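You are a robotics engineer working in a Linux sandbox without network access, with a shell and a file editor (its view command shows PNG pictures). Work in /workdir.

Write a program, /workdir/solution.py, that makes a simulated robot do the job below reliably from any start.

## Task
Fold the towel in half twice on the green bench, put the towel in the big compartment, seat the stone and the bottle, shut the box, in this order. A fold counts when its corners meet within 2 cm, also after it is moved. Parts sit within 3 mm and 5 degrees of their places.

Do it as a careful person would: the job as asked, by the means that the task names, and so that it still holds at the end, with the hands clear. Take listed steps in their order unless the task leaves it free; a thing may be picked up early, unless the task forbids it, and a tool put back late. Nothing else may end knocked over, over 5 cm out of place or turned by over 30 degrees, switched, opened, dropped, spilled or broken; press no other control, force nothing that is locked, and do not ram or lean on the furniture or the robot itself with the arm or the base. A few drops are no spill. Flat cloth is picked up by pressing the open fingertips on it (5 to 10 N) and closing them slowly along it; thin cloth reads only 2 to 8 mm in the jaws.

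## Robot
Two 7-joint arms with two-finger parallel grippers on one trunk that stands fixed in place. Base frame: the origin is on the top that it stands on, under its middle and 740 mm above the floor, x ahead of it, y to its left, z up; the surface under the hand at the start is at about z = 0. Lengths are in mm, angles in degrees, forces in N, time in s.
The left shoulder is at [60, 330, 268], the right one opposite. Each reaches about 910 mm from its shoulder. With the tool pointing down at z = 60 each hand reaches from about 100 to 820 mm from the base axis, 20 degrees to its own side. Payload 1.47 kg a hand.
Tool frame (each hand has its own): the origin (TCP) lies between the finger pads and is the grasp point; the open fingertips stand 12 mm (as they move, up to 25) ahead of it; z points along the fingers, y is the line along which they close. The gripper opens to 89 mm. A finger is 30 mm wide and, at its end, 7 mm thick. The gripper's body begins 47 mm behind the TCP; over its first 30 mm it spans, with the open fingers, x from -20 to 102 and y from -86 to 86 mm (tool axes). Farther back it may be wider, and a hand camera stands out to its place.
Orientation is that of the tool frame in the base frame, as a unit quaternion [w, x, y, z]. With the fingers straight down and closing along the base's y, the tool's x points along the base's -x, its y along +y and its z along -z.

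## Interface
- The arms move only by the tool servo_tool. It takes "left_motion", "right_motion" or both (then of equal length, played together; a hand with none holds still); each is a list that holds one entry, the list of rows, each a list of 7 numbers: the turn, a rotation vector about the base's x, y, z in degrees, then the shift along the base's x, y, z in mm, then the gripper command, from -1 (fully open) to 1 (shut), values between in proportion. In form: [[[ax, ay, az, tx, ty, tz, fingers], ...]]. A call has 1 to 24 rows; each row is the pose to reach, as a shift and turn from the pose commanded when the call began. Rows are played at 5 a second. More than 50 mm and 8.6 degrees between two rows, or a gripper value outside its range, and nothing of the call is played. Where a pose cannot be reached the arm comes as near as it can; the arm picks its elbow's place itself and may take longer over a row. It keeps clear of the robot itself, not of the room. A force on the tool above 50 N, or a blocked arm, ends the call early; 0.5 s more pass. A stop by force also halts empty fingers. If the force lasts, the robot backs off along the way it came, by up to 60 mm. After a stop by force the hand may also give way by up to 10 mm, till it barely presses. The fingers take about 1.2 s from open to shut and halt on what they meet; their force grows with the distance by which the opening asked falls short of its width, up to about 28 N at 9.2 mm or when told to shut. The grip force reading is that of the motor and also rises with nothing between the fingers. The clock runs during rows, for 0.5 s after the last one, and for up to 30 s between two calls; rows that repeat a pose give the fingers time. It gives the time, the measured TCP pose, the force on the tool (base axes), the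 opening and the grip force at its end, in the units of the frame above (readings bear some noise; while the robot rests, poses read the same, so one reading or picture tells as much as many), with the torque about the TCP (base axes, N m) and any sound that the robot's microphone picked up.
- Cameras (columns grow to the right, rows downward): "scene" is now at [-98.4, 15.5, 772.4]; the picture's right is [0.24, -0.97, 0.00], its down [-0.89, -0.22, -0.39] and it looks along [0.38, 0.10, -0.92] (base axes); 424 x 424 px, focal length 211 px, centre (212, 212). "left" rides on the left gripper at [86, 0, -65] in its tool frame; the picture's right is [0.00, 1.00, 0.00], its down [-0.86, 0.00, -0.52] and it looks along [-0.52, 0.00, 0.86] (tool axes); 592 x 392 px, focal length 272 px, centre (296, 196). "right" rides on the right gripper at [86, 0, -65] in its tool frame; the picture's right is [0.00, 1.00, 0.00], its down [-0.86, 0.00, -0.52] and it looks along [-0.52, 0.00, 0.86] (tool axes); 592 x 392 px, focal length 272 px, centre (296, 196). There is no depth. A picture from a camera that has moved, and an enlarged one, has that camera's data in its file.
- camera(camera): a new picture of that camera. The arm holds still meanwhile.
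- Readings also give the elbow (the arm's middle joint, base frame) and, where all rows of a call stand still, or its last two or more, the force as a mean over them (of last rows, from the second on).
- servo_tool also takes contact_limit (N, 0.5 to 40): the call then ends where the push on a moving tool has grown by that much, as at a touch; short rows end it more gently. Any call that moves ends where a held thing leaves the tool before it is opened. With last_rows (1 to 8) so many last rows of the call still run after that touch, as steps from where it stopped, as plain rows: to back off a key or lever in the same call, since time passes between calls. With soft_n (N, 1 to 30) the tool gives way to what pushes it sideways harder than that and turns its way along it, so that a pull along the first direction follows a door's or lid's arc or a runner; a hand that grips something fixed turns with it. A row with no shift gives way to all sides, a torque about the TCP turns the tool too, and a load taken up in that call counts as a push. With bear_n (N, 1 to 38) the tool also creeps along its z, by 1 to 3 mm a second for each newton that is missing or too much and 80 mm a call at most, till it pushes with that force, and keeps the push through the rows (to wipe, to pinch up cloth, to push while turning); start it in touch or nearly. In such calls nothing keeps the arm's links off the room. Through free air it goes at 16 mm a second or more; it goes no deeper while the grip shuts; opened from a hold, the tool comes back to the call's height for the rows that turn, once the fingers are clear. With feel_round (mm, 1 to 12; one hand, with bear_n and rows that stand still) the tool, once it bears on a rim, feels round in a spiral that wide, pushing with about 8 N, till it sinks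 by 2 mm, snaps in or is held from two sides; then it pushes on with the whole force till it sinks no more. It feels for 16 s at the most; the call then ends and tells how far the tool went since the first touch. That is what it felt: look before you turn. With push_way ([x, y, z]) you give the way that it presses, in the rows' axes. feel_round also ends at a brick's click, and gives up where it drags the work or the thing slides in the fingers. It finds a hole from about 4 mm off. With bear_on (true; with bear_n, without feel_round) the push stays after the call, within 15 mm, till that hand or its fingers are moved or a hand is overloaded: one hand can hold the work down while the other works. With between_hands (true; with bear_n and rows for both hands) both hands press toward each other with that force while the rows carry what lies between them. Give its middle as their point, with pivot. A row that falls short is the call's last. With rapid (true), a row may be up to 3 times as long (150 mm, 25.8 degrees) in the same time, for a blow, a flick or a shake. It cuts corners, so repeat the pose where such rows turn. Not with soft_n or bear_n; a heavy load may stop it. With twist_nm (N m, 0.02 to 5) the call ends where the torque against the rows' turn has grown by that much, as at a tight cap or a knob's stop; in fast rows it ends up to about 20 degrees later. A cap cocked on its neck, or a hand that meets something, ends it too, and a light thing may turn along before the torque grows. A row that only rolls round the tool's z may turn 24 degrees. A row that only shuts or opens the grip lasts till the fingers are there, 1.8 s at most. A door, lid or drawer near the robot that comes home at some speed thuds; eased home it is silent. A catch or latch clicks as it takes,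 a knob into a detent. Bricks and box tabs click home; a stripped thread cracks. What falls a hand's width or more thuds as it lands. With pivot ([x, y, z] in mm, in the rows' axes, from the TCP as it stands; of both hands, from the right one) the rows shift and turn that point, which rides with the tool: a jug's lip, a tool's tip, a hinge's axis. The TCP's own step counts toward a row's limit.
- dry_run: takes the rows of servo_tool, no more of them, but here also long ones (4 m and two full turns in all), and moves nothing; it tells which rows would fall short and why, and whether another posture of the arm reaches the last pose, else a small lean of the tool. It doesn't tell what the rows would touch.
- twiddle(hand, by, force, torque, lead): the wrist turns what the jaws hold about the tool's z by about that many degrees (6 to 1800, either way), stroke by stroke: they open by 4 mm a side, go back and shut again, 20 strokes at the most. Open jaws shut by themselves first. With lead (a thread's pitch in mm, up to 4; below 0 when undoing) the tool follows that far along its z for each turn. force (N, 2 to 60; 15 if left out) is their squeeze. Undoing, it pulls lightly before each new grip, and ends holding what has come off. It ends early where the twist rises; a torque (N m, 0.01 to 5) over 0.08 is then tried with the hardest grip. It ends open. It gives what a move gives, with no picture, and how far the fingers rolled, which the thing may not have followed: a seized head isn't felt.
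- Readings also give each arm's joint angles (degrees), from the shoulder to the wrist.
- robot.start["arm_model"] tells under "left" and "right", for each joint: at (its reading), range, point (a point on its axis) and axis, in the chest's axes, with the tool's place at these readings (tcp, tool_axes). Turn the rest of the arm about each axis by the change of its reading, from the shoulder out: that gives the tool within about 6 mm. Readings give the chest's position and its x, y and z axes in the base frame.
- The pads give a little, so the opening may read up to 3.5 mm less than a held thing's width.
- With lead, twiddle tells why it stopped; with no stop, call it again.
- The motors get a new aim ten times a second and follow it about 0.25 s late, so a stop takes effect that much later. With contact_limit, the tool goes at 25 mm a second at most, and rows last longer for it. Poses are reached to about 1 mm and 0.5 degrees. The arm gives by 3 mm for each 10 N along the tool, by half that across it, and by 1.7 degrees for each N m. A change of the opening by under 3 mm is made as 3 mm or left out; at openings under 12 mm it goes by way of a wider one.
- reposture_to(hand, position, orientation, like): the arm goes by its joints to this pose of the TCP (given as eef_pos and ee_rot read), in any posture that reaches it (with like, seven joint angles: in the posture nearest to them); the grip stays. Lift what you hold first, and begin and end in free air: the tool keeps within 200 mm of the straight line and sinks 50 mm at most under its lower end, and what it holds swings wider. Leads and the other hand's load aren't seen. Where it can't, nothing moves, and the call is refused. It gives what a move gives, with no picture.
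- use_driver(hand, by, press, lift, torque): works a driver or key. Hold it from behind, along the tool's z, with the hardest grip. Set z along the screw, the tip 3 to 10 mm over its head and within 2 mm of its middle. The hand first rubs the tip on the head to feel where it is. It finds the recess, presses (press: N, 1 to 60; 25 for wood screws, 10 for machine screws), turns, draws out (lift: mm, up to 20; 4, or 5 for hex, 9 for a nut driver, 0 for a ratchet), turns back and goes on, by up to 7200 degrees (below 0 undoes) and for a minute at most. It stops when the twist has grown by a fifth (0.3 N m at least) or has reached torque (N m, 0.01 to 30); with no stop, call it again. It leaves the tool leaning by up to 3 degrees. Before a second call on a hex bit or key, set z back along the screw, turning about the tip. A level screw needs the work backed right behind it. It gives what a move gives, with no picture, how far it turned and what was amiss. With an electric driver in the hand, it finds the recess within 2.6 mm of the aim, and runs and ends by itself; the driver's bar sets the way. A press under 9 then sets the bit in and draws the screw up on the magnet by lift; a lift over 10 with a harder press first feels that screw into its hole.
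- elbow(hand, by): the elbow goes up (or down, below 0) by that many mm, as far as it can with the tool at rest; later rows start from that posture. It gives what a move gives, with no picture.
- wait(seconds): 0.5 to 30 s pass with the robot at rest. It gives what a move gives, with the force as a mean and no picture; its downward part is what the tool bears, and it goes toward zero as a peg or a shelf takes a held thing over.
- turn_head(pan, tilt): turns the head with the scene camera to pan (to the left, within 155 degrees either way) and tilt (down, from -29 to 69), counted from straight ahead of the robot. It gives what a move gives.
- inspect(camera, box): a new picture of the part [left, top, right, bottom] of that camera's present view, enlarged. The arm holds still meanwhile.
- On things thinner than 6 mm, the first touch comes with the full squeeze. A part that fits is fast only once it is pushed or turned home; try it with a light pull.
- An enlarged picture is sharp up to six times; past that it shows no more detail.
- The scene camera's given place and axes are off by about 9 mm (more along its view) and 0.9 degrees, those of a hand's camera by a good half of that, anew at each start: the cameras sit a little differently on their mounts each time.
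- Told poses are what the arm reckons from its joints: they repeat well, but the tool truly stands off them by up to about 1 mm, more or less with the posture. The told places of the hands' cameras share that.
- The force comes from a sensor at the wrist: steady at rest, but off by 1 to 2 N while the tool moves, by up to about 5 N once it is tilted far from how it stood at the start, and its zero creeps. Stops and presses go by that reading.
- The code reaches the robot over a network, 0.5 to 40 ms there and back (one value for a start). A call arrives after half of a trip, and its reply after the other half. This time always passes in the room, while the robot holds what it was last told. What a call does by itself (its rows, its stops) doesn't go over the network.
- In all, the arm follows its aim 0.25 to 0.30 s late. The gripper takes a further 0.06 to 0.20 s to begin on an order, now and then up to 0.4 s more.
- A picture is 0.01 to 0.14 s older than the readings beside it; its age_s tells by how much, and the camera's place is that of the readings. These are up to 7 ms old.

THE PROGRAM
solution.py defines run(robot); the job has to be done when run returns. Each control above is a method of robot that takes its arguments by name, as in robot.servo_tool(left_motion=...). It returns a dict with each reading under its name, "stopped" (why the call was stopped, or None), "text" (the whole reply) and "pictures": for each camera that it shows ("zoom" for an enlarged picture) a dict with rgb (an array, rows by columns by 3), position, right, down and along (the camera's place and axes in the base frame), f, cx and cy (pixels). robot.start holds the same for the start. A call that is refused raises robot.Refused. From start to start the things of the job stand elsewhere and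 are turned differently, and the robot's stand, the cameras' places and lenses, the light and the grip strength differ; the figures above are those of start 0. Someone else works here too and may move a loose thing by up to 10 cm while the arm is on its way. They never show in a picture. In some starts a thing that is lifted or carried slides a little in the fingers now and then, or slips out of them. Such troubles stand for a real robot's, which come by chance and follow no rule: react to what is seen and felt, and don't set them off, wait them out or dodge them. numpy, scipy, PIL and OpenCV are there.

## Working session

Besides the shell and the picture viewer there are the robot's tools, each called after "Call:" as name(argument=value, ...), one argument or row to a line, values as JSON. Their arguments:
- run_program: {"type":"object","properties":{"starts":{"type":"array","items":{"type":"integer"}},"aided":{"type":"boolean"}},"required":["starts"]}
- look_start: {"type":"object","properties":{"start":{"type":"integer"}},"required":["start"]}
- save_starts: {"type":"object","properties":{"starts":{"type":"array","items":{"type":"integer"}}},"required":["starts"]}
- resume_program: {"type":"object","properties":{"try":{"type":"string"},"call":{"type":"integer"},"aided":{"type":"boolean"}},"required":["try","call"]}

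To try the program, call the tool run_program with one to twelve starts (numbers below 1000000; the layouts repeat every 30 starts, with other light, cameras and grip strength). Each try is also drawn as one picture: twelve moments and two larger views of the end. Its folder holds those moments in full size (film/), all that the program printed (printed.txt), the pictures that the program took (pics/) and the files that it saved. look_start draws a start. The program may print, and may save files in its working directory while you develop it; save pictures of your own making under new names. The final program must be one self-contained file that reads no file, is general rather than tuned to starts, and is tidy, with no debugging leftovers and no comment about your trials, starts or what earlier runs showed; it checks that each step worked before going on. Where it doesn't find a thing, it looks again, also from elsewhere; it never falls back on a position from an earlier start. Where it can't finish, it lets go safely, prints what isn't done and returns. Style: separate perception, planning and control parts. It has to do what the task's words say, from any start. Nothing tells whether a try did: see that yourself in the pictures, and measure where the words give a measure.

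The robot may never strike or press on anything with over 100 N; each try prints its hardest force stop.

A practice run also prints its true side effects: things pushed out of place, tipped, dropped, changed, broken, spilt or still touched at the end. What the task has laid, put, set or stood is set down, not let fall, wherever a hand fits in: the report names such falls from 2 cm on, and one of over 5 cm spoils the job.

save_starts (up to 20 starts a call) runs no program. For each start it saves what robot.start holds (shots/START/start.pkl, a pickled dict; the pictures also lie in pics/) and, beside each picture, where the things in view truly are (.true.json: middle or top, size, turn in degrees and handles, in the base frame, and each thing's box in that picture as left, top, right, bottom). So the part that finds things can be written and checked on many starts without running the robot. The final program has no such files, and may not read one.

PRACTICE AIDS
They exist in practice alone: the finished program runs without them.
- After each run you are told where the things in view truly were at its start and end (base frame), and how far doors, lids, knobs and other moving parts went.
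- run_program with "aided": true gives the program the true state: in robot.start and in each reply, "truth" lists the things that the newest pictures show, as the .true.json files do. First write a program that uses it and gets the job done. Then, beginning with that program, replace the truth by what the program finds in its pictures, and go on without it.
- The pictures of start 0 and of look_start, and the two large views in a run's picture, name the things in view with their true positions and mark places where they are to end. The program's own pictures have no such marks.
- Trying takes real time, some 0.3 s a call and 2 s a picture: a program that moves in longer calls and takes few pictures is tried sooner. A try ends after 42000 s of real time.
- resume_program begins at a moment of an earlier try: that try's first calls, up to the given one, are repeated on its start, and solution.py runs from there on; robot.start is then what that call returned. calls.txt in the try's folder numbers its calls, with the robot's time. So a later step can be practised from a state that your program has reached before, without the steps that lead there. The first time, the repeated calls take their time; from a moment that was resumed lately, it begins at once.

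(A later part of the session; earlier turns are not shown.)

View /workdir/dev/m.png

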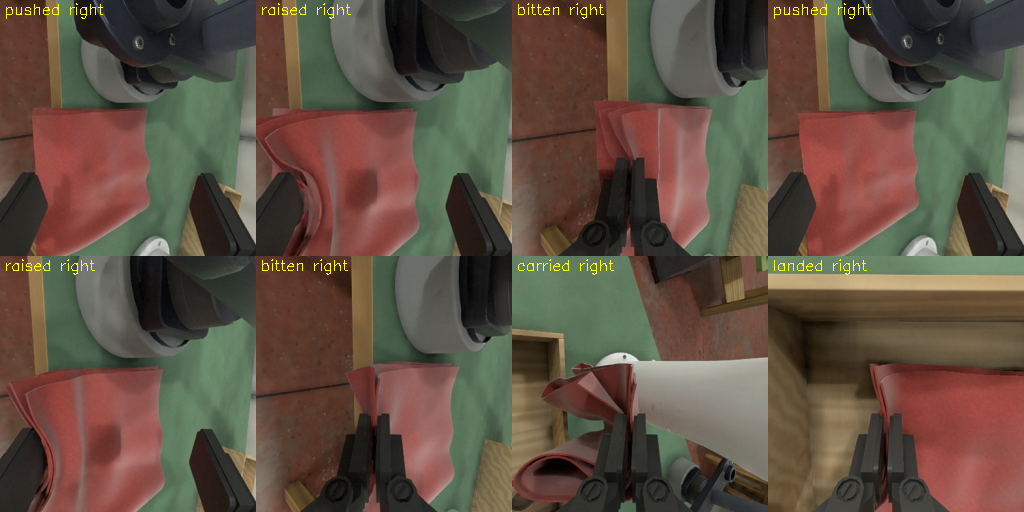

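```bash
cd /workdir/dev; python3 - <<'E'
from off import *
ims=[]
for r,n in (('208_start221',880),('208_start221',913),('208_start221',933),('208_start221',953),('208_start216',391),('208_start216',474)):
    d=pickle.load(open(f'../runs/{r}/v{n}.pkl','rb')); t=[t for t in d['truth'] if t['name']=='oilstone'][0]
    v=View(d['pic'],d['mount']); c=v.project(np.array(t['centre'])).astype(int); im=np.pad(d['pic']['rgb'],((60,60),(60,60),(0,0)))
    ims.append(cv2.resize(im[c[1]+5:c[1]+115,c[0]+5:c[0]+115],(200,200),interpolation=cv2.INTER_CUBIC))
cv2.imwrite('m.png',np.hstack(ims)[...,::-1])
room,things=room_of('208_start221/s527.pkl'); room=room.without('stone')
def terms(hand,joints,opening):
    return np.array([3 * (joint_slack(joints) - 3), reach_slack(joints), room_gap(hand, joints, room.walls) - 13,
               things_gap(arm_chain(hand, joints)[2], gripper_points(opening), FEET[2:4]) - 21,
               arms_gap({hand: joints, other(hand): resting_posture(other(hand))}) - 32, 3 * (joints[..., 5] - 6)]).round()
S=seat_poses('stone',things['box'])[0]; print(S.point)
for yaw in (0,180):
  for p in range(-40,41,16):
    ax=tool_axes(yaw,p); t=S.then(Pose((14+14*abs(np.sin(np.radians(p))))*UP-ax[:,2]*tip_length(25.),ax))
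    print(yaw,p,round(float(3*things_gap(t,gripper_points(33),list(room.with_open_box().prisms.values())))),[terms('right',upright_posture('right',t.shifted(l*UP)),33).astype(int).tolist() for l in (0,90)],upright_posture('right',t).round().tolist())
E
```

```text
[ 254.41 -462.22    8.  ]
0 -40 9 [[-25, 491, 29, 85, 340, 122], [-22, 485, 42, 85, 236, 183]] [-67.0, -19.0, -0.0, 175.0, 62.0, 47.0, 34.0]
0 -24 16 [[-37, 513, 14, 91, 309, 78], [-23, 489, 46, 91, 225, 156]] [-49.0, -29.0, -0.0, 179.0, 48.0, 32.0, 63.0]
0 -8 16 [[-35, 509, 34, 99, 318, 62], [-14, 472, 73, 99, 263, 146]] [-38.0, -28.0, -0.0, 179.0, 16.0, 27.0, 102.0]
0 8 16 [[-13, 469, 74, 110, 342, 86], [7, 434, 109, 110, 310, 158]] [-30.0, -21.0, -0.0, 171.0, -12.0, 35.0, 134.0]
0 24 16 [[19, 412, 122, 121, 369, 128], [34, 386, 132, 121, 344, 187]] [-20.0, -10.0, -0.0, 161.0, -23.0, 49.0, 152.0]
0 40 9 [[30, 352, 131, 133, 388, 171], [50, 337, 131, 133, 365, 219]] [-11.0, 4.0, -0.0, 149.0, -26.0, 63.0, 162.0]
180 -40 -51 [[54, 352, 131, 133, 388, 171], [63, 337, 131, 133, 365, 219]] [-11.0, 4.0, -0.0, 149.0, -26.0, 63.0, -18.0]
180 -24 16 [[19, 412, 122, 121, 369, 128], [34, 386, 146, 121, 344, 187]] [-20.0, -10.0, -0.0, 161.0, -23.0, 49.0, -28.0]
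180 -8 16 [[-13, 469, 74, 110, 342, 86], [7, 434, 109, 110, 310, 158]] [-30.0, -21.0, -0.0, 171.0, -12.0, 35.0, -46.0]
180 8 16 [[-35, 509, 34, 99, 318, 62], [-14, 472, 73, 99, 263, 146]] [-38.0, -28.0, -0.0, 179.0, 16.0, 27.0, -78.0]
180 24 16 [[-37, 513, 14, 91, 309, 78], [-23, 489, 46, 91, 225, 156]] [-49.0, -29.0, -0.0, 179.0, 48.0, 32.0, -117.0]
180 40 9 [[-25, 491, 29, 85, 340, 122], [-22, 485, 42, 85, 236, 183]] [-67.0, -19.0, -0.0, 175.0, 62.0, 47.0, -146.0]
```

View /workdir/dev/m.png

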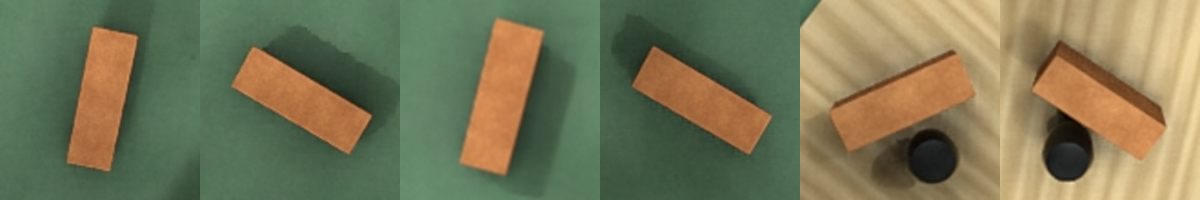

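```bash
cd /workdir; echo == 223; sed -n '/SCOOP stow/,$p' runs/208_start223/log.txt | cut -c1-170 | head -16; echo == 219; grep -E "SCOOP stow" -A14 runs/208_start219/log.txt | grep -v -E "SLIDE|FEEL|pushed|tips" | cut -c1-190 | sed 's/TOWEL //'; echo == 228; sed -n '/TOWEL halved/,/felt/p' runs/208_start228/log.txt | grep TOWEL | head -9| cut -c1-170
```

```text
== 223
[369 567s] SCOOP stow -1 Jaw(hand='right', side=-1, lean=0.0) [[ -74.3 -101.3    1.     8.    35. ]] [[ 291.6 -438.5 -204.6   16.    15. ]] [-1.7 -0.  -0. ] 4.05
[379 586s] SLIDE 7.5 [  -5.3 -131.6   27.7] [ 2.  -0.3  7.9] 58.1
[390 604s] TOWEL pushed top 17 [[2,-14,-9],[12,0,-12],[7,-1,-13],[2,-6,-14]] 7 17
[396 615s] TOWEL bitten 11.8 top 37 [[8,-19,37],[9,-6,16],[9,-7,31],[4,-11,34]] 9 25
[400 626s] TOWEL carried top 224 [[-21,21,224],[43,-132,4],[-23,27,213],[-24,28,223]] 10 279
[402 630s] TOWEL landed top 89 [[20,-24,51],[191,-124,30],[14,-15,42],[19,-16,51]] 10 208
[409 640s] TEXT right hand out of reach, row 1 [ 54.7 -30.6   0.2 139.9  -0.   70.7   0.1] [  8.1 -21.3 -31.7 145.9 -10.7  68.  -80.5]
[414 648s] INSIDE 53.56 23650.0
[414 648s] TOWEL inside top 84 [[334,-474,18],[182,-312,31],[323,-490,9],[331,-485,18]] 13 229
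[430 667s] TOWEL seen stow top 84 [[334,-474,18],[182,-312,31],[323,-490,9],[331,-485,18]] 13 229
[430 667s] TROUBLE the hands do not get at the towel
[433 677s] TROUBLE the towel is not in view
[451 698s] TOWEL seen stow top 84 [[334,-474,18],[182,-312,31],[323,-490,9],[331,-485,18]] 13 229
[451 698s] TROUBLE the hands do not get at the towel
[454 706s] TROUBLE the towel is not in view
[472 728s] TOWEL seen stow top 84 [[334,-474,18],[182,-312,31],[323,-490,9],[331,-485,18]] 13 229
== 219
[335 552s] SCOOP stow 1 Jaw(hand='right', side=-1, lean=0.0) [[ 548.5 -492.7 -173.9    8.    35. ]] [[ 240.    64.6 -297.6   16.     0. ]] [-0.8 -0.1 -0.1] 4.38
[356 582s] bitten 4.3 top 35 [[13,5,24],[11,5,20],[13,10,35],[11,3,30]] 7 16
[360 593s] carried top 222 [[-3,-38,213],[-5,-38,212],[4,-37,222],[-2,-41,219]] 7 14
[362 597s] landed top 44 [[26,7,35],[20,8,34],[34,8,44],[27,4,41]] 7 17
[370 608s] loosed top 25 [[-5,6,9],[-6,4,7],[-2,6,15],[-1,-1,10]] 6 9
[379 622s] felt top 25 [[0,6,9],[-2,5,7],[1,7,14],[2,1,10]] 5 8
[383 626s] TEXT right hand out of reach, row 1 [ 54.7 -30.8   0.3 140.1   0.1  70.8  -0. ] [ -3.3   7.8  64.9 122.9  -8.1  66.2  92.9]
[388 632s] INSIDE 52.11 23317.19
[388 632s] inside top 25 [[260,18,9],[260,16,7],[260,20,14],[266,18,10]] 5 8
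[404 647s] seen stow top 25 [[260,18,9],[260,16,7],[260,20,14],[266,18,10]] 5 8
--
[680 1078s] SCOOP stow 1 Jaw(hand='right', side=1, lean=0.0) [[ 548.5 -492.7 -173.8    8.    35. ]] [[295.3  35.6  62.7  16.    0. ]] [-0.8 -0.1 -0.1] 4.39
[701 1110s] bitten 4.3 top 40 [[12,14,29],[11,4,34],[9,12,40],[9,11,21]] 10 19
[705 1122s] carried top 230 [[0,-33,220],[2,-38,224],[2,-29,230],[-5,-39,215]] 9 19
[707 1126s] landed top 63 [[38,11,54],[40,7,57],[40,15,63],[30,7,48]] 10 20
[715 1138s] loosed top 40 [[-18,9,25],[-20,6,27],[-21,16,29],[-15,3,22]] 7 17
[720 1144s] STOP servo_tool stopped in row 8 (right hand): the force on the tool passed its limit at 65 N (the readings are from after the stop) [ 54.8 -30.6   0.1 140.   -0.   70.8   0.2] [
[720 1146s] TROUBLE stopped in row 8 (right hand): the force on the tool passed its limit at 65 N (the readings are from after the stop); the commanded pose is now the measured one
[744 1184s] seen stow top 40 [[-10,7,25],[-11,4,27],[-13,14,29],[-6,0,22]] 8 17
[744 1184s] COURSE spread (Jaw(hand='right', side=-1, lean=0.0),) 4.55 [[234.0, 88.0, 180.0]] [ 374. -176.  165.]
[776 1240s] seen spread top 50 [[223,-87,6],[166,-4,3],[35,110,10],[160,-3,10]] 101 273
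[776 1240s] COURSE pinch (Jaw(hand='left', side=-1, lean=0.0),) 65.89 [[287.0, -230.0, 119.0]] [ 418. -352.  180.]
--
[938 1498s] SCOOP stow 1 Jaw(hand='right', side=-1, lean=0.0) [[ 548.6 -492.6 -173.8    8.    35. ]] [[ 246.8   70.8 -297.5   16.     0. ]] [-0.7 -0.1 -0.1] 4.49
[959 1529s] bitten 4.3 top 36 [[5,8,22],[15,7,24],[14,3,32],[14,10,36]] 9 17
[963 1540s] carried top 223 [[-10,-34,218],[-1,-35,213],[7,-42,218],[7,-36,222]] 10 18
[965 1544s] landed top 45 [[17,12,39],[28,9,35],[33,1,40],[34,7,45]] 10 19
[973 1556s] loosed top 37 [[-15,32,9],[-11,12,22],[-10,1,23],[-10,7,27]] 7 35
[982 1570s] felt top 37 [[3,35,7],[4,8,9],[5,-1,10],[5,3,15]] 8 36
[986 1574s] TEXT right hand out of reach, row 1 [ 54.8 -30.8  -0.  140.1   0.1  70.7  -0.1] [-12.2   9.6  73.6 123.7  -9.5  66.   97.9]
[991 1580s] INSIDE -10.09 20848.44
[991 1580s] inside top 37 [[235,34,7],[258,21,9],[267,17,10],[263,19,15]] 8 36
[1013 1616s] box again [0.2 0.9] -0.21
== 228
[291 466s] TOWEL halved top 13 [[-6,-148,1],[-7,-146,2],[1,156,11],[1,152,1]] 11 304
[307 484s] TOWEL seen halve top 13 [[-6,-148,1],[-7,-146,2],[1,156,11],[1,152,1]] 11 304
[334 529s] TOWEL seen halve top 12 [[-1,-147,1],[-2,-145,3],[-9,149,6],[-9,142,1]] 9 296
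[351 552s] TOWEL pushed top 10 [[16,-3,-22],[12,-2,-15],[306,-5,7],[300,-5,1]] 9 295
[357 563s] TOWEL bitten 7.6 top 29 [[3,-9,7],[2,-9,17],[304,-5,7],[298,-4,1]] 10 302
[361 569s] TOWEL carried [-5.6 -0.5  0. ] top 101 [[88,8,88],[85,9,95],[2,5,6],[7,4,1]] 8 122
[363 571s] TOWEL landed top 40 [[37,6,30],[41,8,35],[1,6,6],[5,5,1]] 7 50
[371 580s] TOWEL loosed top 35 [[5,1,9],[-12,2,11],[1,5,3],[5,5,1]] 8 20
[375 587s] TOWEL tips top 35 [[19,2,9],[2,1,11],[15,5,3],[19,6,1]] 8 20
```

```bash
cd /workdir; ls runs/208_start223 | grep "^f[0-9]" | tail -5 | tr '\n' ' '; ls runs/208_start219 | grep "^f[0-9].*\(landed\|loosed\)" | tr '\n' ' '; ls runs/208_start228 | grep "^f1[2-7]" | tr '\n' ' '; python3 - <<'E'
import glob,cv2,numpy as np
g=lambda r,p:sorted(glob.glob(f'runs/208_start{r}/f[0-9]*{p}*.png'))
F=g(223,'')[-5:]+g(219,'landed')[1:2]+g(219,'loosed')[1:2]+g(219,'landed')[3:4]+g(219,'loosed')[3:4]+g(219,'landed')[5:6]+g(219,'loosed')[5:6]+[g(228,'')[i] for i in (12,13,15,16)]
ims=[cv2.resize(cv2.imread(f),(230,230),interpolation=cv2.INTER_AREA) for f in F]
cv2.imwrite('dev/m.png',np.vstack([np.hstack(ims[i:i+5]) for i in (0,5,10)]))
E
```

```text
f18_pushed.png f19_raised.png f20_bitten.png f21_carried.png f22_landed.png f16_landed.png f17_loosed.png f22_landed.png f23_loosed.png f41_landed.png f42_loosed.png f47_landed.png f48_loosed.png f64_landed.png f65_loosed.png f70_landed.png f71_loosed.png f12_pushed.png f13_raised.png f14_bitten.png f15_carried.png f16_landed.png f17_loosed.png 
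```

View /workdir/dev/m.png

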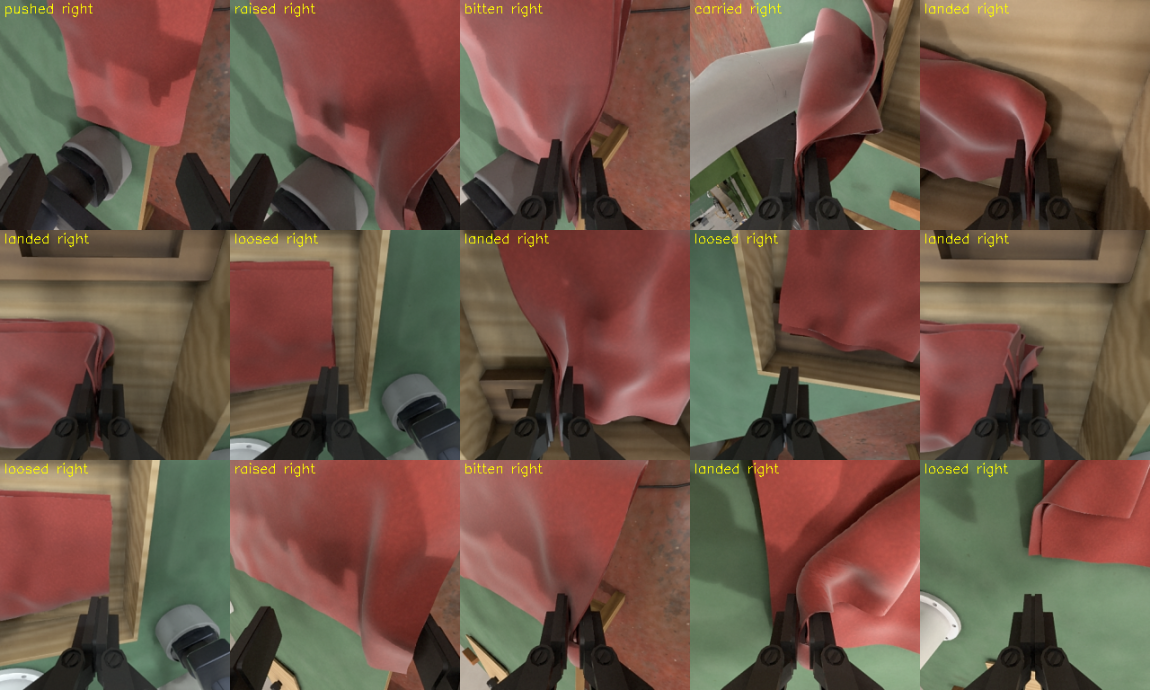

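```bash
cd /workdir; cat > dev/t37.py <<'E'
import glob,re,sys,collections
W=collections.defaultdict(list)
for f in sorted(glob.glob('/workdir/runs/*/log.txt')):
    n=int(f.split('/')[-2][:3])
    if n<int(sys.argv[1]): continue
    kind=None; w=None
    for l in open(f):
        m=re.search(r'SCOOP (flip|stow).*lean=(\d+).*?\[\[(.*?)\]\]',l)
        if m: kind=(m[1],int(float(m[3].split()[4])),int(m[2])); w=None
        m=re.search(r'\[(\d+) .*TOWEL pushed top \d+ (\S+)',l)
        if m: z=min(c[2] for c in eval(m[2])); call=m[1]
        m=re.search(r'TOWEL bitten ([\d.]+)',l)
        if m and kind: w=float(m[1])
        m=re.search(r'TOWEL (felt|inside) .* (\d+)$',l)
        if m and w: W[kind].append(f'{w}/{z}>{m[2]}'+(f"@{n}:{f.split('start')[1][:-8]}:{call}" if w>5 else '')); w=None
for k in sorted(W): print(k, *W[k])
E
python3 dev/t37.py 190
```

```text
('flip', 35, 0) 12.3/-13>14@193:18:536 12.0/-13>17@193:18:845 3.2/-22>59 3.5/-20>38 5.1/-18>19@193:9:701 2.5/-9>10 12.8/-21>20@197:2:277 4.0/2>53 2.3/-14>8 2.9/-14>14 2.9/-8>11 2.9/-12>10 2.9/-22>13 2.9/-10>11 4.0/-21>14 2.4/-18>13 2.7/-15>8 2.7/-7>10 2.7/-15>9 7.6/-22>20@208:228:351 2.9/1>31
('flip', 35, 24) 3.5/-12>24 12.5/-13>31@193:3:566 2.9/-15>13 2.9/-22>15 2.9/-12>41 2.9/-5>30 2.9/-8>10 2.9/-17>10
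('flip', 45, 0) 2.9/-21>42 2.7/-8>12 2.9/-14>11
('flip', 46, 0) 2.9/-12>9 2.9/-15>5 2.9/-5>18 3.2/-21>13 2.9/-15>11 2.9/-25>12 2.9/-12>10 2.7/-13>10 2.8/-7>10 2.3/-12>10 2.9/-7>11 2.7/-10>11 2.9/-13>15 2.9/-13>18 2.7/-9>13 3.0/-7>15
('flip', 46, 24) 2.8/-11>8
('stow', 35, 0) 6.7/-20>18@197:3:353 4.3/-8>8 4.5/-14>14 4.4/-6>24 13.7/-17>12@205:188:364 14.4/-15>10@205:195:358 4.4/-16>11 4.4/-11>9 4.8/-5>6 4.3/-13>8 4.3/-10>36 11.8/-14>229@208:223:390
('stow', 35, 24) 4.4/-6>12
('stow', 45, 24) 4.8/-6>23
('stow', 46, 0) 4.4/-16>11 2.1/1>268 4.3/-14>15 4.3/-19>13 4.4/-12>24 4.7/-8>13 4.4/-17>10 4.4/-13>11 4.8/-15>15 4.4/-10>17 4.4/-6>11 4.3/-13>11 4.8/-6>19 4.8/-9>18
('stow', 46, 24) 4.3/-13>18 4.3/-13>11 4.5/-14>15 3.9/-24>67 4.3/-8>11
```

```bash
cd /workdir/dev; sed -n '/^def fit_thing/,/^def share_of/p' ../src/c_edges.py | head -40; python3 - <<'E'
from off import *
def V(r,n):
    d=pickle.load(open(f'../runs/208_start{r}/v{n}.pkl','rb')); return View(d['pic'],d['mount']),{t['name']:t for t in d['truth']}
ims=[]
for n in (477,530,584,638,692,746,800,871):
    v,T=V(214,n); t=T['kit box lid']; lid,s=fit_thing([v],'shut box',(*t['centre'][:2],t['yaw'])); th=Thing('lid',lid.pose.at(56.))
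    print(n,round(s,2),looks_right(v,th),(lid.centre-t['centre'][:2]).round(1),end='; ')
    if n in (477,871): ims.append(v.rgb)
v,T=V(219,387); t=T['cleaning kit box']; b=Thing('box',standing(t['centre'][:2],t['yaw'])); print(t['yaw'],turn_insert_ahead([v],b).yaw); ims.append(v.rgb)
cv2.imwrite('m.png',np.hstack([cv2.resize(np.asarray(i).astype(np.uint8),(400,265)) for i in ims])[...,::-1])
room,things=room_of('208_start223/s430.pkl'); P=StrokePlanner(room,things['box'],pickle.load(open('../runs/208_start223/s430.pkl','rb'))['edges'])
for side in (1,-1):
    fr=P._free_frames(STOWS[side])[0]; print(side,fr.round().tolist())
    for st in STOWS[side].stances:
        if st[0].hand=='right': w=P._workable(STOWS[side],st); print(' ',st[0].side,st[0].lean,w[0][:,2].round(),w[1].round(),P.feeling(st[0],fr,side).round())
E
```

```text
def fit_thing(views, name, place, rest=standing, floor=0.0):
    """The thing whose outline fits the views best near (x, y, yaw), and the share of the outline that is seen."""
    hull = HULLS[name]

    def pose_at(values):
        return rest(values[:2], values[2], floor)

    def outlines_in(image_of):
        def outlines(values):
            for view in views:
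                edges = silhouette(view, pose_at(values), hull)
                yield view, image_of(view), lambda trial, view=view, edges=edges: view.project(pose_at(trial).outward(edges))
        return outlines

    def around(view):
        return 100.0 * (~view.material(MATERIALS[name]) if floor else view.material("bench"))

    reach = float(np.clip(np.ptp(hull, axis=0).max() / 15 / views[0].pixel_size(pose_at(place).point), 4, 20))
    spread = np.array([20.0, 20.0, 10.0])
    place, _ = fit_edges(place, spread, outlines_in(around), (reach, 3))
    place, support = fit_edges(place, spread, outlines_in(lambda view: view.linear if name == "bottle" or floor else view.greenness), (2,))
    return Thing(name, pose_at(place)), support


def looks_right(view, thing):
    """Whether the picture shows what belongs inside the thing's outline."""
    hull, pose = HULLS[thing.name], thing.pose
    edges = silhouette(view, pose, hull)[:, 0]
    middle = (hull.min(0) + hull.max(0)) / 2
    inside = pose.outward(np.concatenate([middle + part * (edges - middle) for part in (0.3, 0.6, 0.85)]))
    if share_of(view, "bench", inside) > 0.1 or share_of(view, MATERIALS[thing.name], inside) < 0.25:
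        return False
    if thing.name == "bottle":
        return share_of(view, "towel", pose.outward(drum(3, 42, 45))) > 0.4
    if thing.name == "stone":
        return share_of(view, "stone", inside) > 0.55 > 2 * share_of(view, "stone", pose.outward(middle + 1.4 * (edges - middle)))
    has_knob = share_of(view, "grey", pose.outward(drum(5, 36, 39))) > 0.6
    return has_knob == (thing.name == "lid")


477 0.7 True [ 0.6 -0.6]; 530 0.64 True [ 0.1 -0.6]; 584 0.62 True [-0.2 -0.7]; 638 0.77 True [ 0.7 -0.6]; 692 0.64 True [0.4 0.1]; 746 0.73 True [ 0.1 -0.1]; 800 0.79 True [ 0.9 -1.5]; 871 0.85 True [0.2 0.5]; Traceback (most recent call last):
  File "<stdin>", line 9, in <module>
  File "<stdin>", line 3, in V
FileNotFoundError: [Errno 2] No such file or directory: '../runs/208_start219/v387.pkl'
```

View /workdir/dev/m.png

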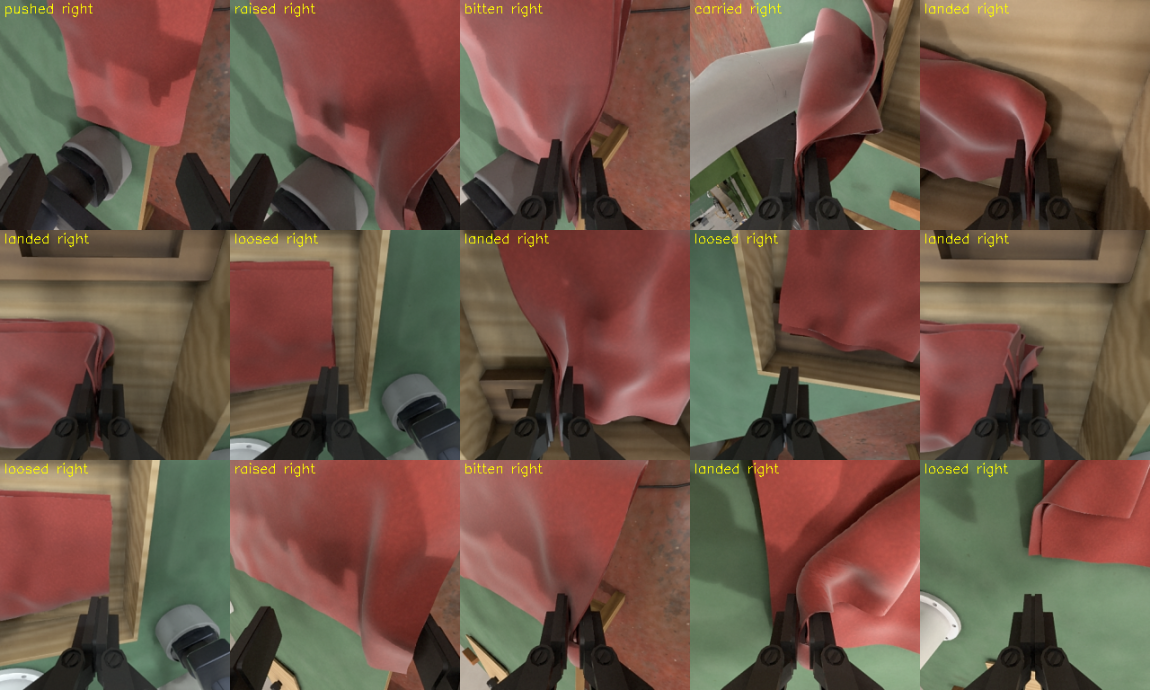

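```bash
cd /workdir/dev; python3 - <<'E'
from off import *
import glob
def V(r,n):
    d=pickle.load(open(f'../runs/208_start{r}/v{n}.pkl','rb')); return View(d['pic'],d['mount']),{t['name']:t for t in d['truth']}
ims=[V(214,n)[0].rgb for n in (530,871)]
n=sorted(glob.glob('../runs/208_start219/v38[3-8].pkl'))[0][-7:-4]
v,T=V(219,n); t=T['cleaning kit box']; b=Thing('box',standing(t['centre'][:2],t['yaw'])); print(n,t['yaw'],turn_insert_ahead([v],b).yaw); ims.append(v.rgb)
cv2.imwrite('m.png',np.hstack([cv2.resize(np.asarray(i).astype(np.uint8),(400,265)) for i in ims])[...,::-1])
room,things=room_of('208_start223/s430.pkl'); P=StrokePlanner(room,things['box'],pickle.load(open('../runs/208_start223/s430.pkl','rb'))['edges'])
for side in (1,-1):
    fr=P._free_frames(STOWS[side])[0]; print(side,fr.round().tolist())
    for st in STOWS[side].stances:
        if st[0].hand=='right': w=P._workable(STOWS[side],st); print(' ',st[0].side,st[0].lean,w[0][:,2].round(),w[1].round(),P.feeling(st[0],fr,side).round())
E
```

```text
386 -118.0 61.999999999999986
1 [[192.0, -451.0, -22.0], [316.0, -497.0, 68.0], [362.0, -373.0, 158.0], [238.0, -327.0, 248.0]]
  1 0.0 [158.] [43.] [inf  3. inf inf]
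  -1 0.0 [158.] [43.] [inf  3. inf inf]
  1 24.0 [-22. 158.] [28. 25.] [inf  3. inf inf]
  -1 24.0 [-22. 158.] [42. 32.] [inf  3. inf inf]
-1 [[243.0, -325.0, -22.0], [190.0, -446.0, 68.0], [311.0, -499.0, 158.0], [364.0, -378.0, 248.0]]
  1 0.0 [158. 248.] [43. inf] [inf inf inf  3.]
  -1 0.0 [158.] [43.] [inf inf inf  4.]
  1 24.0 [-22. 158.] [inf 31.] [inf inf inf  3.]
  -1 24.0 [-22. 158.] [26. 26.] [inf inf inf  4.]
```

View /workdir/dev/m.png

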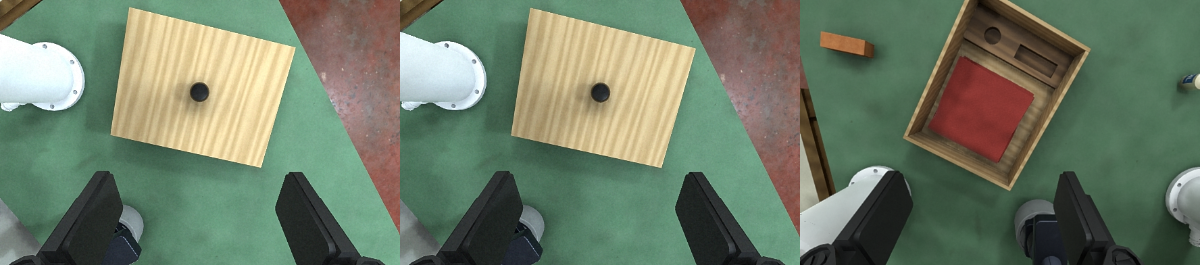

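```bash
cd /workdir; sed -n '/^def fit_edges/,/^def /p' src/c_edges.py | head -42; grep -n "def material" -A22 src/b_view.py
```

```text
def fit_edges(guess, spread, outlines, reaches):
    """Adjusts `guess` till the outlines lie on edges. Returns it with the share of the pieces that do.

    `outlines(values)` lists (view, image, trace), where `trace(values)` gives the pieces in that picture.
    """
    values = guess = np.asarray(guess, float)
    for reach in reaches:
        found = [(trace, *find_edges(view, image, trace(values), reach)) for view, image, trace in outlines(values)]

        def misses(trial):
            return np.concatenate([((trace(trial).mean(1) - marks) * normals).sum(-1)[rises > 4.0]
                                   for trace, marks, normals, rises in found])

        values = least_squares(lambda trial: np.r_[misses(trial), (trial - guess) / spread * reach / 8], values,
                               loss="soft_l1", f_scale=reach / 10, x_scale=spread, max_nfev=15).x
    return values, (np.abs(misses(values)) < 1.0).sum() / sum(len(entry[1]) for entry in found)


def silhouette(view, pose, hull):
63:    def material(self, name):
64-        """Mask of a material, told by its colour against that of the bench top."""
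65-        red, yellow, light = np.moveaxis(self.colours, -1, 0)
66-        if name == "bench":
67-            return (red < 0.14) & (np.abs(yellow) < 0.2)
68-        if name == "towel":
69-            return (red > 0.42) & (yellow < -0.04 + 0.1 * (red - 0.9).clip(0)) & (light > -1.7)
70-        if name == "box":
71-            return (red > 0.2) & (yellow > -0.08) & ~self.material("towel")
72-        if name == "wood":
73-            return (red > 0.3) & (red < 0.62) & (yellow > -0.02) & (light > -1.0)
74-        if name == "stone":
75-            return (red > 0.58) & (yellow > 0.09) & (light > -1.2)
76-        if name == "dark":
77-            return (light < -0.75) & (red > 0.1) & (red < 0.7)
78-        if name == "finger":
79-            return ndimage.binary_opening((red > 0.1) & (red < 0.45) & (light < -0.3), iterations=3)
80-        if name == "grey":
81-            return (red > 0.14) & (red < 0.42) & (yellow < -0.1)
82-        return (red > 0.14) & (red < 0.44) & (yellow < 0.03) & (light > -0.1)
83-
84-
85-class Grid:
```

```bash
cd /workdir; python3 - <<'E'
import sys; sys.path.insert(0,'dev')
from ed import *
# scoop
between('g_strokes.py','def scooping_state(','def plucking_holds(','''def scooping_state(shut, opening, back=0.0, down=0.0):
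    """The state of an open jaw whose rear fingertip is that far back and down from where it is in the state `shut`.

    Under the hem the arm has reach to spare, so that the jaw can always take its best tilt there.
    """
    tilt = shut[0, 4] + (SCOOP_TILT - shut[0, 4]) * opening / FULL_OPENING * np.interp(back, (9.0, 40.0), (1.0, 0.0))
    ahead, up = opening / 2 * direction(tilt)
    return np.c_[placed(shut, ahead - back), shut[:, 3] + up - down, [tilt]]


''')
sub('g_strokes.py','OVERHANG, SCOOP_DEPTH = 31.0, 26.0','OVERHANG, SCOOP_DEPTH, SCOOP_TILT = 31.0, 26.0, 46.0')
sub('g_strokes.py','for first in (46.0, 35.0)','for first in (SCOOP_TILT, 35.0)')
sub('g_strokes.py','''        keys = [(12.0, 60.0, tilts[0], FULL_OPENING), (56.0, 0.0, tilts[0], FULL_OPENING), (SCOOP_DEPTH, 95.0, tilts[0], 3.0)]
''','''        keys = [(12.0, 60.0, tilts[0], FULL_OPENING), (52.0, 2.0, SCOOP_TILT, FULL_OPENING), (SCOOP_DEPTH, 95.0, tilts[0], 3.0)]
''')
sub('j_folder.py','scooping_way(course.stroke, shut)','[scooping_state(shut, FULL_OPENING, *key) for key in SCOOP_WAYS[course.stroke.kind]]')
# leaning pluck
sub('g_strokes.py','''leans = (0.0, 24.0) if self.scooped or self.kind == "shift" else (0.0,)''','''leans = (0.0,) if self.kind == "pinch" else (0.0, 24.0)''')
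sub('g_strokes.py','''        return states, tightness(margin) + (0.0 if stroke.kind == "pinch" else self._workable(stroke, stance)[1].min(initial=np.inf))''',
'''        laying = 0.0 if stroke.kind == "pinch" else self._workable(stroke, stance)[1].min(initial=np.inf)
        return states, tightness(margin) + laying + 2 * stance[0].lean''')
# parts planning
between('g_parts.py','''    elif thing.name != "stone":''','''    yaws, pitches, widths''','''    elif thing.name != "stone":
        ways = itertools.product(range(0, 360, 15), range(-42, 43, 14), [30 if thing.name == "lid" else 28])
    elif seating:
        ways = itertools.product((0, 180), range(-40, 41, 8), [25])
    else:
        ways = [(yaw, pitch, 75 if yaw % 180 == 90 else 25) for yaw in (0, 16, 90, 164, 180, 196, 270, 344) for pitch in range(-63, 64, 7)]
''')
sub('g_parts.py','''    return grips, widths, np.abs(pitches) + 0.4 * (widths - 25)''','''    askew = (thing.name == "stone") * np.abs(wrap(yaws, 90.0))
    return grips, widths, np.abs(pitches) + (np.abs(pitches) - 42).clip(0) + 0.4 * (widths - 25) + 4 * askew''')
between('g_parts.py','def plan_carry(','        merits = taking - costs','''def plan_carry(thing, goals, goal_costs, room, ways=None):
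    """The best hand and grip, out of all or the given ones, to take a thing to one of `goals`, or None."""
    grips, widths, costs = ways or grips_of(thing, False)
    beneath = {name: prism for name, prism in room.without(thing.name, "box").prisms.items() if prism.distance(thing.centre) < 0}
    around, best = room.without(thing.name, *beneath).with_open_box(), None
    if "lid" in beneath:
        around.prisms["knob"] = disc(beneath["lid"].centre, 20.0, KNOB[:, 2].max())
    for hand in HANDS:
        taking = access(hand, thing.pose.then(grips), around, widths + FINGER_ROOM, HOVER[thing.name])
''')
between('g_parts.py','def plan_seating(','def free_poses(','''def plan_seating(thing, box, room):
    """The carry to a thing's seat with a grip that leans little more than the seat calls for, or None."""
    if thing.floor > 0 or not thing.upright:
        return None
    seats, (grips, widths, costs) = seat_poses(thing.name, box), grips_of(thing, True)
    setting = [access(hand, seats[0].then(grips), room.without(*SEATS).with_open_box(), widths + 8, HOVER[thing.name]) for hand in HANDS]
    fair = costs <= costs[np.max(setting, axis=0) > 0].min(initial=99.0) + (16 if thing.name == "stone" else 28)
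    return plan_carry(thing, seats, 0.0, room, (grips[fair], widths[fair], costs[fair]))


''')
sub('g_parts.py','''    if seating and (thing.floor > 0 or not thing.upright):
        ways = []
    elif not thing.upright:''','''    if not thing.upright:''')
between('g_parts.py','def plan_relay(','def plan_parking(','''def plan_relay(thing, box, room, to_seat=False):
    """A carry to a spot on the bench from which a hand can take the thing to its seat; else, unless `to_seat`, to any."""
    fallback = None
    for goals, costs in handy_poses(thing, box, room):
        carry = plan_carry(thing, goals, costs, room)
        if carry and plan_seating(Thing(thing.name, carry.goal), box, room):
            return carry
        fallback = fallback or carry
    return None if to_seat else fallback


''')
# parts control
sub('i_parts.py','''        self.hand, self.name, self.width = hand, name, carry.width
        self.hold = carry.grip.inverse()
''','''        squaring = standing((0.0, 0.0), wrap(heading(carry.grip.axes[:, 1]), 90.0) * (name == "stone"))
        self.hand, self.name, self.width, self.hold, self.has_slid = hand, name, carry.width, carry.grip.inverse().then(squaring), False
''')
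sub('i_parts.py','''        return carry.goal

''','''        return carry.goal.then(squaring)

''')
sub('i_parts.py','self.width = self.first_fit = None','self.width = self.first_fit = self.has_slid = None')
sub('i_parts.py','''            self.hold = slid(self.hold, slide)
''','''            self.hold, self.has_slid = slid(self.hold, slide), self.has_slid or norm(slide[:3]) > 2.0
''')
sub('i_parts.py','return support > 0.8 and','return support > (0.8 if self.has_slid else 0.45) and')
between('i_parts.py','''        for _ in range(8):
            thing = place.things.get(name)''','''    def seat(''','''        def out_of_way(thing):
            points = thing.prism.lattice(15)
            return min(leeway_of(name, points), place.things["box"].prism.distance(points).min() + 4) > 0 and thing.floor < 5

        dropped = False
        for _ in range(10):
            thing = place.things.get(name)
            if thing is None or not dropped and (out_of_way(thing) or place.towel and place.towel.covers(thing.prism)):
                return True
            dropped = True
            with contextlib.suppress(Trouble):
                thing = place.measure(name)
                if out_of_way(thing):
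                    return True
                if name == "lid" and (carry := plan(thing, "stone", "bottle")):
                    for small in ("stone", "bottle"):
                        self.clear(small, partial(beside, Thing(name, carry.goal).prism))
                if plan(thing) is None:
                    break
                self.put_aside(name, plan)
                dropped = False
        return False

    def _make_room(self, thing):
        """Takes the things that come later out of the way if it is they that keep this one from its seat."""
        box, room, later = self.place.things["box"], self.place.room, list(SEATS)[list(SEATS).index(thing.name) + 1:]
        if not plan_relay(thing, box, room, to_seat=True) and (relay := plan_relay(thing, box, room.without(*later))):
            spots = np.array([thing.centre, relay.goal.point[:2], seat_poses(thing.name, box).point[0, :2]])
            for name in later:
                self.clear(name, lambda _, points: norm(points[..., None, :] - spots).min((-1, -2)) - 100)

    def _uncover(self, name):
        """Looks for a thing, if need be under the lid. Returns it."""
        try:
            return self.place.measure(name)
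        except Trouble:
            if name != "lid":
                covered = self.place.measure("lid").prism
                self.clear("lid", lambda _, points: covered.distance(points).min(-1))
            return self.place.measure(name)

''')
between('i_parts.py','''            thing = place.measure(name)
            if to_seat(thing):''','''        place.measure("box")''','''            thing = self._uncover(name)
            if to_seat(thing):
                break
            self._make_room(thing)
            self.put_aside(name, to_free_spot)
''')
# box orientation
between('c_edges.py','''        seen = np.concatenate([view.sample(view.colours''','''    return box if hues[0]''','''        points = box.pose.outward(strip * end)
        seen = np.concatenate([view.sample(view.colours, view.project(points), -9.0) for view in views])
        wood = seen[(seen[:, 0] > 0.38) & (seen[:, 0] < 0.7)]
        covered = max(share_of(view, "towel", points) for view in views)
        hues.append(-covered if covered > 0.25 else np.median(wood[:, 0] - wood[:, 1]) if len(wood) else 0.44)
''')
# box measured before the stow
between('j_folder.py','''            place.look_round(place.things["box"])''','''            return plucking_holds(towel)''','''            self._box_has_moved()
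''')
sub('j_folder.py','''    def _laid(self''','''    def _box_has_moved(self):
        """Looks at the box, and plans anew if it is not where it was. Returns whether that is so."""
        place = self.place
        place.look_round(place.things["box"])
        shifted = norm(place.things["box"].prism.corners() - self.planner.box.corners()).max() > 6
        if shifted:
            self.planner = StrokePlanner(place.room, place.things["box"], place.edges)
        return shifted

    def _laid(self''')
sub('j_folder.py','''            brink = course.sequel.brink
''','''            if course.sequel.stroke.kind == "stow" and self._box_has_moved():
                raise Trouble("the box is not where it was")
            brink = course.sequel.brink
''')
E
grep -n "def between" -A8 dev/ed.py; python3 dev/build.py; cd dev; cat > t38.py <<'E'
from off import *
import glob
R={}
for f in sorted(glob.glob('../runs/20[58]_start*/v*.pkl')):
    d=pickle.load(open(f,'rb')); T={t['name']:t for t in d['truth'] or []}; t=T.get('cleaning kit box')
    if not t or d['cam']=='scene' or d['pic']['f']>300 or ('kit box lid' in T and T['kit box lid']['centre'][2]>30): continue
    v=View(d['pic'],d['mount']); c=np.array(t['centre'])
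    if norm(v.project(c)-(296,140))>45 or not 290<norm(v.pose.point-c)<390 or d['tool'][d['cam']][2]<80: continue
    b=Thing('box',standing(c[:2],t['yaw'])); strip = at_height(Rect(np.array([0.0, 92.0]), 0.0, (150, 40)).lattice(10), INSERT_TOP)
    inside='towel' in T and b.prism.distance(np.array(T['towel']['centre']))<0
    R.setdefault((inside,abs(wrap(turn_insert_ahead([v],b).yaw-b.yaw))<1),[]).append([round(share_of(v,'towel',b.pose.outward(strip*e)),2) for e in ([1,1,1],[1,-1,1])])
for k,v in R.items(): print(k,len(v),np.percentile(v,(0,10,50,90,100),axis=0).T.round(2).tolist())
E
python3 t38.py
```

```text
4:def between(path, start, end, new):
5-    path='/workdir/src/'+path if '/' not in path else path
6-    s=open(path).read(); assert s.count(start)==1,(path,start,s.count(start)); i=s.index(start); j=s.index(end,i+1) if end else len(s)
7-    open(path,'w').write(s[:i]+new+s[j:])
(np.False_, True) 35 [[0.0, 0.01, 0.03, 0.04, 0.06], [0.0, 0.0, 0.0, 0.0, 0.0]]
(np.True_, True) 154 [[0.0, 0.02, 0.03, 0.06, 0.09], [0.41, 0.49, 0.67, 0.86, 0.94]]
(np.True_, False) 2 [[0.77, 0.77, 0.77, 0.77, 0.77], [0.0, 0.0, 0.0, 0.0, 0.0]]
```

```bash
cd /workdir; python3 - <<'E'
import sys; sys.path.insert(0,'dev')
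from ed import *
sub('c_edges.py','''def turn_insert_ahead(views, box):
    """The box, turned by half a turn if the reddish insert is at its other end."""''','''def turn_insert_ahead(views, box, yaw=None):
    """The box, turned by half a turn if the reddish insert is at its other end. An earlier `yaw` decides if the towel hides an end."""''')
sub('c_edges.py','''    return box if hues[0] > hues[1] else''','''    ahead = abs(wrap(box.yaw - yaw)) < 90 if yaw is not None and min(hues) < 0 else hues[0] > hues[1]
    return box if ahead else''')
sub('h_control.py','turn_insert_ahead([view], thing) if','turn_insert_ahead([view], thing, guess.yaw) if')
E
ls runs/208_start223/s3[4-9]* runs/208_start228/s3[0-4]* runs/205_start188/s3[3-5]* runs/205_start195/s3[3-5]*; cat > dev/r3.py <<'E'
def when(run_, call): return float([l for l in open(f'/workdir/runs/{run_}/calls.txt') if l.startswith(f'{call} ')][0].split()[1])
def case(robot, cases): return min(cases, key=lambda c: abs(when(c[0].split('/')[0], c[1]) - robot.start['time']))
CASES = [('208_start223/s365.pkl', 365, 'fold'), ('208_start228/s334.pkl', 334, 'fold'), ('208_start223/s430.pkl', 430, 'fold'),
         ('208_start229/s298.pkl', 357, 'parts'), ('208_start221/s527.pkl', 612, 'parts'), ('208_start216/s314.pkl', 391, 'parts')]
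def run(robot):
    path, call, what = case(robot, CASES); f = folder_of(robot, path); _S['calls'] = call
    try:
        if what == 'fold':
            first = f.stroke
            for _ in range(4):
                persist(lambda: f.make(f.find_holds()), 3)
                if f.stroke != first: break
        else:
            f.arms.opening = {h: min(f.arms.width(h) + .1, 89.) for h in HANDS}
            for n in SEATS: persist(lambda: f.packer.seat(n), 12)
    except Trouble as t: print('FAIL', t)
    print(*HIST, *[l[l.index('TOWEL') + 6:] for l in open('log.txt') if re.search('TOWEL (bitten|landed)', l)], sep='|')
E
sh dev/b.sh dev/cloth.py dev/r3.py; python3 dev/chk.py
```

```text
runs/205_start188/s347.pkl
runs/205_start195/s341.pkl
runs/208_start223/s365.pkl
runs/208_start228/s307.pkl
runs/208_start228/s334.pkl
```

Call:
resume_program(
  try="208_start223",
  call=365,
  aided=true,
)

```text
start 223: the program ran to its end; ended at 771 s after 131 calls; force stops 0; side effects: none; picture: runs/209_start223/film.png
truly, at the start (base frame, mm): towel middle [204.0, -130.0, 17.0], its own corners [[186.0, -134.0, 1.0], [167.0, -165.0, 19.0], [150.0, -185.0, 16.0], [255.0, -27.0, 1.0]], 26% lying open; green bench top [280.0, -114.0, 0.0], turned -89.0 degrees; cleaning kit box middle [282.0, -375.0, 31.0], turned -25.0 degrees; oilstone middle [319.0, 101.0, 13.0], turned -16.0 degrees; dropper bottle middle [62.0, 117.0, 23.0], turned 156.0 degrees; kit box lid middle [274.0, 273.0, 20.0], turned -79.0 degrees
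truly, at the end (base frame, mm): towel middle [267.0, -413.0, 10.0], its own corners [[356.0, -371.0, 14.0], [363.0, -387.0, 7.0], [365.0, -380.0, 9.0], [364.0, -373.0, 11.0]], 27% lying open; green bench top [280.0, -114.0, 0.0], turned -89.0 degrees; big compartment top [279.0, -411.0, 6.0], turned -23.0 degrees; cleaning kit box middle [291.0, -383.0, 31.0], turned -23.0 degrees; oilstone middle [175.0, -618.0, 13.0], turned 173.0 degrees; dropper bottle middle [62.0, 117.0, 23.0], turned 156.0 degrees; kit box lid middle [508.0, -556.0, 20.0], turned 175.0 degrees
shift|shift|shift|r46/15|stow|bitten 4.6 top 25 [[19,5,23],[5,13,20],[5,8,22],[8,4,22]] 5 16
|landed top 39 [[28,2,32],[19,15,39],[20,8,39],[21,0,36]] 8 17
```

Call:
resume_program(
  try="208_start228",
  call=334,
  aided=true,
)

```text
start 228: the program ran to its end; ended at 618 s after 59 calls; force stops 0; side effects: none; picture: runs/210_start228/film.png
truly, at the start (base frame, mm): towel middle [288.0, -200.0, 16.0], its own corners [[313.0, -198.0, 1.0], [343.0, -189.0, 24.0], [335.0, -154.0, 21.0], [227.0, -262.0, 1.0]], 25% lying open; green bench top [186.0, -147.0, 0.0], turned 95.0 degrees; big compartment top [186.0, 105.0, 6.0], turned -83.0 degrees; cleaning kit box middle [217.0, 109.0, 31.0], turned -83.0 degrees; oilstone middle [432.0, -174.0, 13.0], turned -177.0 degrees; dropper bottle middle [425.0, -412.0, 23.0], turned -4.0 degrees; kit box lid middle [289.0, -551.0, 20.0], turned -171.0 degrees
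truly, at the end (base frame, mm): towel middle [325.0, -83.0, 4.0], its own corners [[258.0, -162.0, 6.0], [255.0, -162.0, 5.0], [259.0, -160.0, 3.0], [263.0, -160.0, 1.0]], 26% lying open; green bench top [186.0, -147.0, 0.0], turned 95.0 degrees; big compartment top [186.0, 105.0, 6.0], turned -83.0 degrees; cleaning kit box middle [217.0, 109.0, 31.0], turned -83.0 degrees; oilstone middle [81.0, -653.0, 13.0], turned -177.0 degrees; dropper bottle middle [474.0, -547.0, 23.0], turned -144.0 degrees; kit box lid middle [289.0, -551.0, 20.0], turned -171.0 degrees
r35/0|flip|9~3.91|bitten 2.9 top 27 [[6,-5,21],[14,-4,27],[306,-8,7],[300,-8,1]] 10 300
|landed top 35 [[22,6,34],[13,8,32],[-1,6,3],[4,4,1]] 9 38
```

Call:
resume_program(
  try="208_start223",
  call=430,
  aided=true,
)

```text
start 223: the program ran to its end; ended at 742 s after 39 calls; force stops 0; side effects: none; picture: runs/211_start223/film.png
truly, at the start (base frame, mm): towel middle [204.0, -130.0, 17.0], its own corners [[186.0, -134.0, 1.0], [167.0, -165.0, 19.0], [150.0, -185.0, 16.0], [255.0, -27.0, 1.0]], 26% lying open; green bench top [280.0, -114.0, 0.0], turned -89.0 degrees; cleaning kit box middle [282.0, -375.0, 31.0], turned -25.0 degrees; oilstone middle [319.0, 101.0, 13.0], turned -16.0 degrees; dropper bottle middle [62.0, 117.0, 23.0], turned 156.0 degrees; kit box lid middle [274.0, 273.0, 20.0], turned -79.0 degrees
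truly, at the end (base frame, mm): towel middle [430.0, -112.0, 16.0], its own corners [[427.0, -121.0, 36.0], [375.0, -22.0, 1.0], [410.0, 13.0, 2.0], [458.0, -122.0, 8.0]], 25% lying open; green bench top [280.0, -114.0, 0.0], turned -89.0 degrees; big compartment top [279.0, -413.0, 6.0], turned -22.0 degrees; cleaning kit box middle [290.0, -384.0, 31.0], turned -22.0 degrees; oilstone middle [175.0, -618.0, 13.0], turned 173.0 degrees; dropper bottle middle [62.0, 117.0, 23.0], turned 156.0 degrees; kit box lid middle [508.0, -556.0, 20.0], turned 175.0 degrees
!T is not in view|spread
```

Call:
resume_program(
  try="208_start229",
  call=357,
  aided=true,
)

```text
start 229: the program ran to its end; ended at 739 s after 135 calls; force stops 0; side effects: none; picture: runs/212_start229/film.png
truly, at the start (base frame, mm): towel middle [291.0, -171.0, 14.0], its own corners [[272.0, -173.0, 1.0], [237.0, -217.0, 13.0], [243.0, -240.0, 10.0], [372.0, -79.0, 1.0]], 30% lying open; green bench top [314.0, -164.0, 0.0], turned -87.0 degrees; cleaning kit box middle [255.0, -574.0, 31.0], turned -89.0 degrees; oilstone middle [37.0, 219.0, 13.0], turned 171.0 degrees; dropper bottle middle [377.0, -21.0, 23.0], turned -50.0 degrees; kit box lid middle [258.0, 199.0, 20.0], turned 176.0 degrees
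truly, at the end (base frame, mm): green bench top [314.0, -164.0, 0.0], turned -87.0 degrees; cleaning kit box middle [255.0, -574.0, 31.0], turned -89.0 degrees; oilstone middle [344.0, -609.0, 21.0], turned 91.0 degrees; kit box lid middle [255.0, -573.0, 76.0], turned 91.0 degrees
!stone is not in fingers|stone|bottle|!stopped in row 6 (right ha|lid
```

Call:
resume_program(
  try="208_start221",
  call=612,
  aided=true,
)

```text
start 221: the program ran to its end; ended at 1131 s after 101 calls; force stops 0; side effects: none; picture: runs/213_start221/film.png
truly, at the start (base frame, mm): towel middle [198.0, -188.0, 17.0], its own corners [[172.0, -194.0, 1.0], [156.0, -264.0, 21.0], [151.0, -234.0, 22.0], [273.0, -93.0, 1.0]], 25% lying open; green bench top [269.0, -220.0, 0.0], turned -92.0 degrees; cleaning kit box middle [259.0, -557.0, 31.0], turned 26.0 degrees; oilstone middle [17.0, -143.0, 13.0], turned -98.0 degrees; dropper bottle middle [27.0, 167.0, 23.0], turned 43.0 degrees; kit box lid middle [225.0, 62.0, 20.0], turned 89.0 degrees
truly, at the end (base frame, mm): green bench top [269.0, -220.0, 0.0], turned -92.0 degrees; cleaning kit box middle [243.0, -562.0, 31.0], turned 32.0 degrees; dropper bottle middle [153.0, -512.0, 31.0], turned 21.0 degrees; kit box lid middle [244.0, -561.0, 76.0], turned 32.0 degrees
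stone|bottle|lid
```

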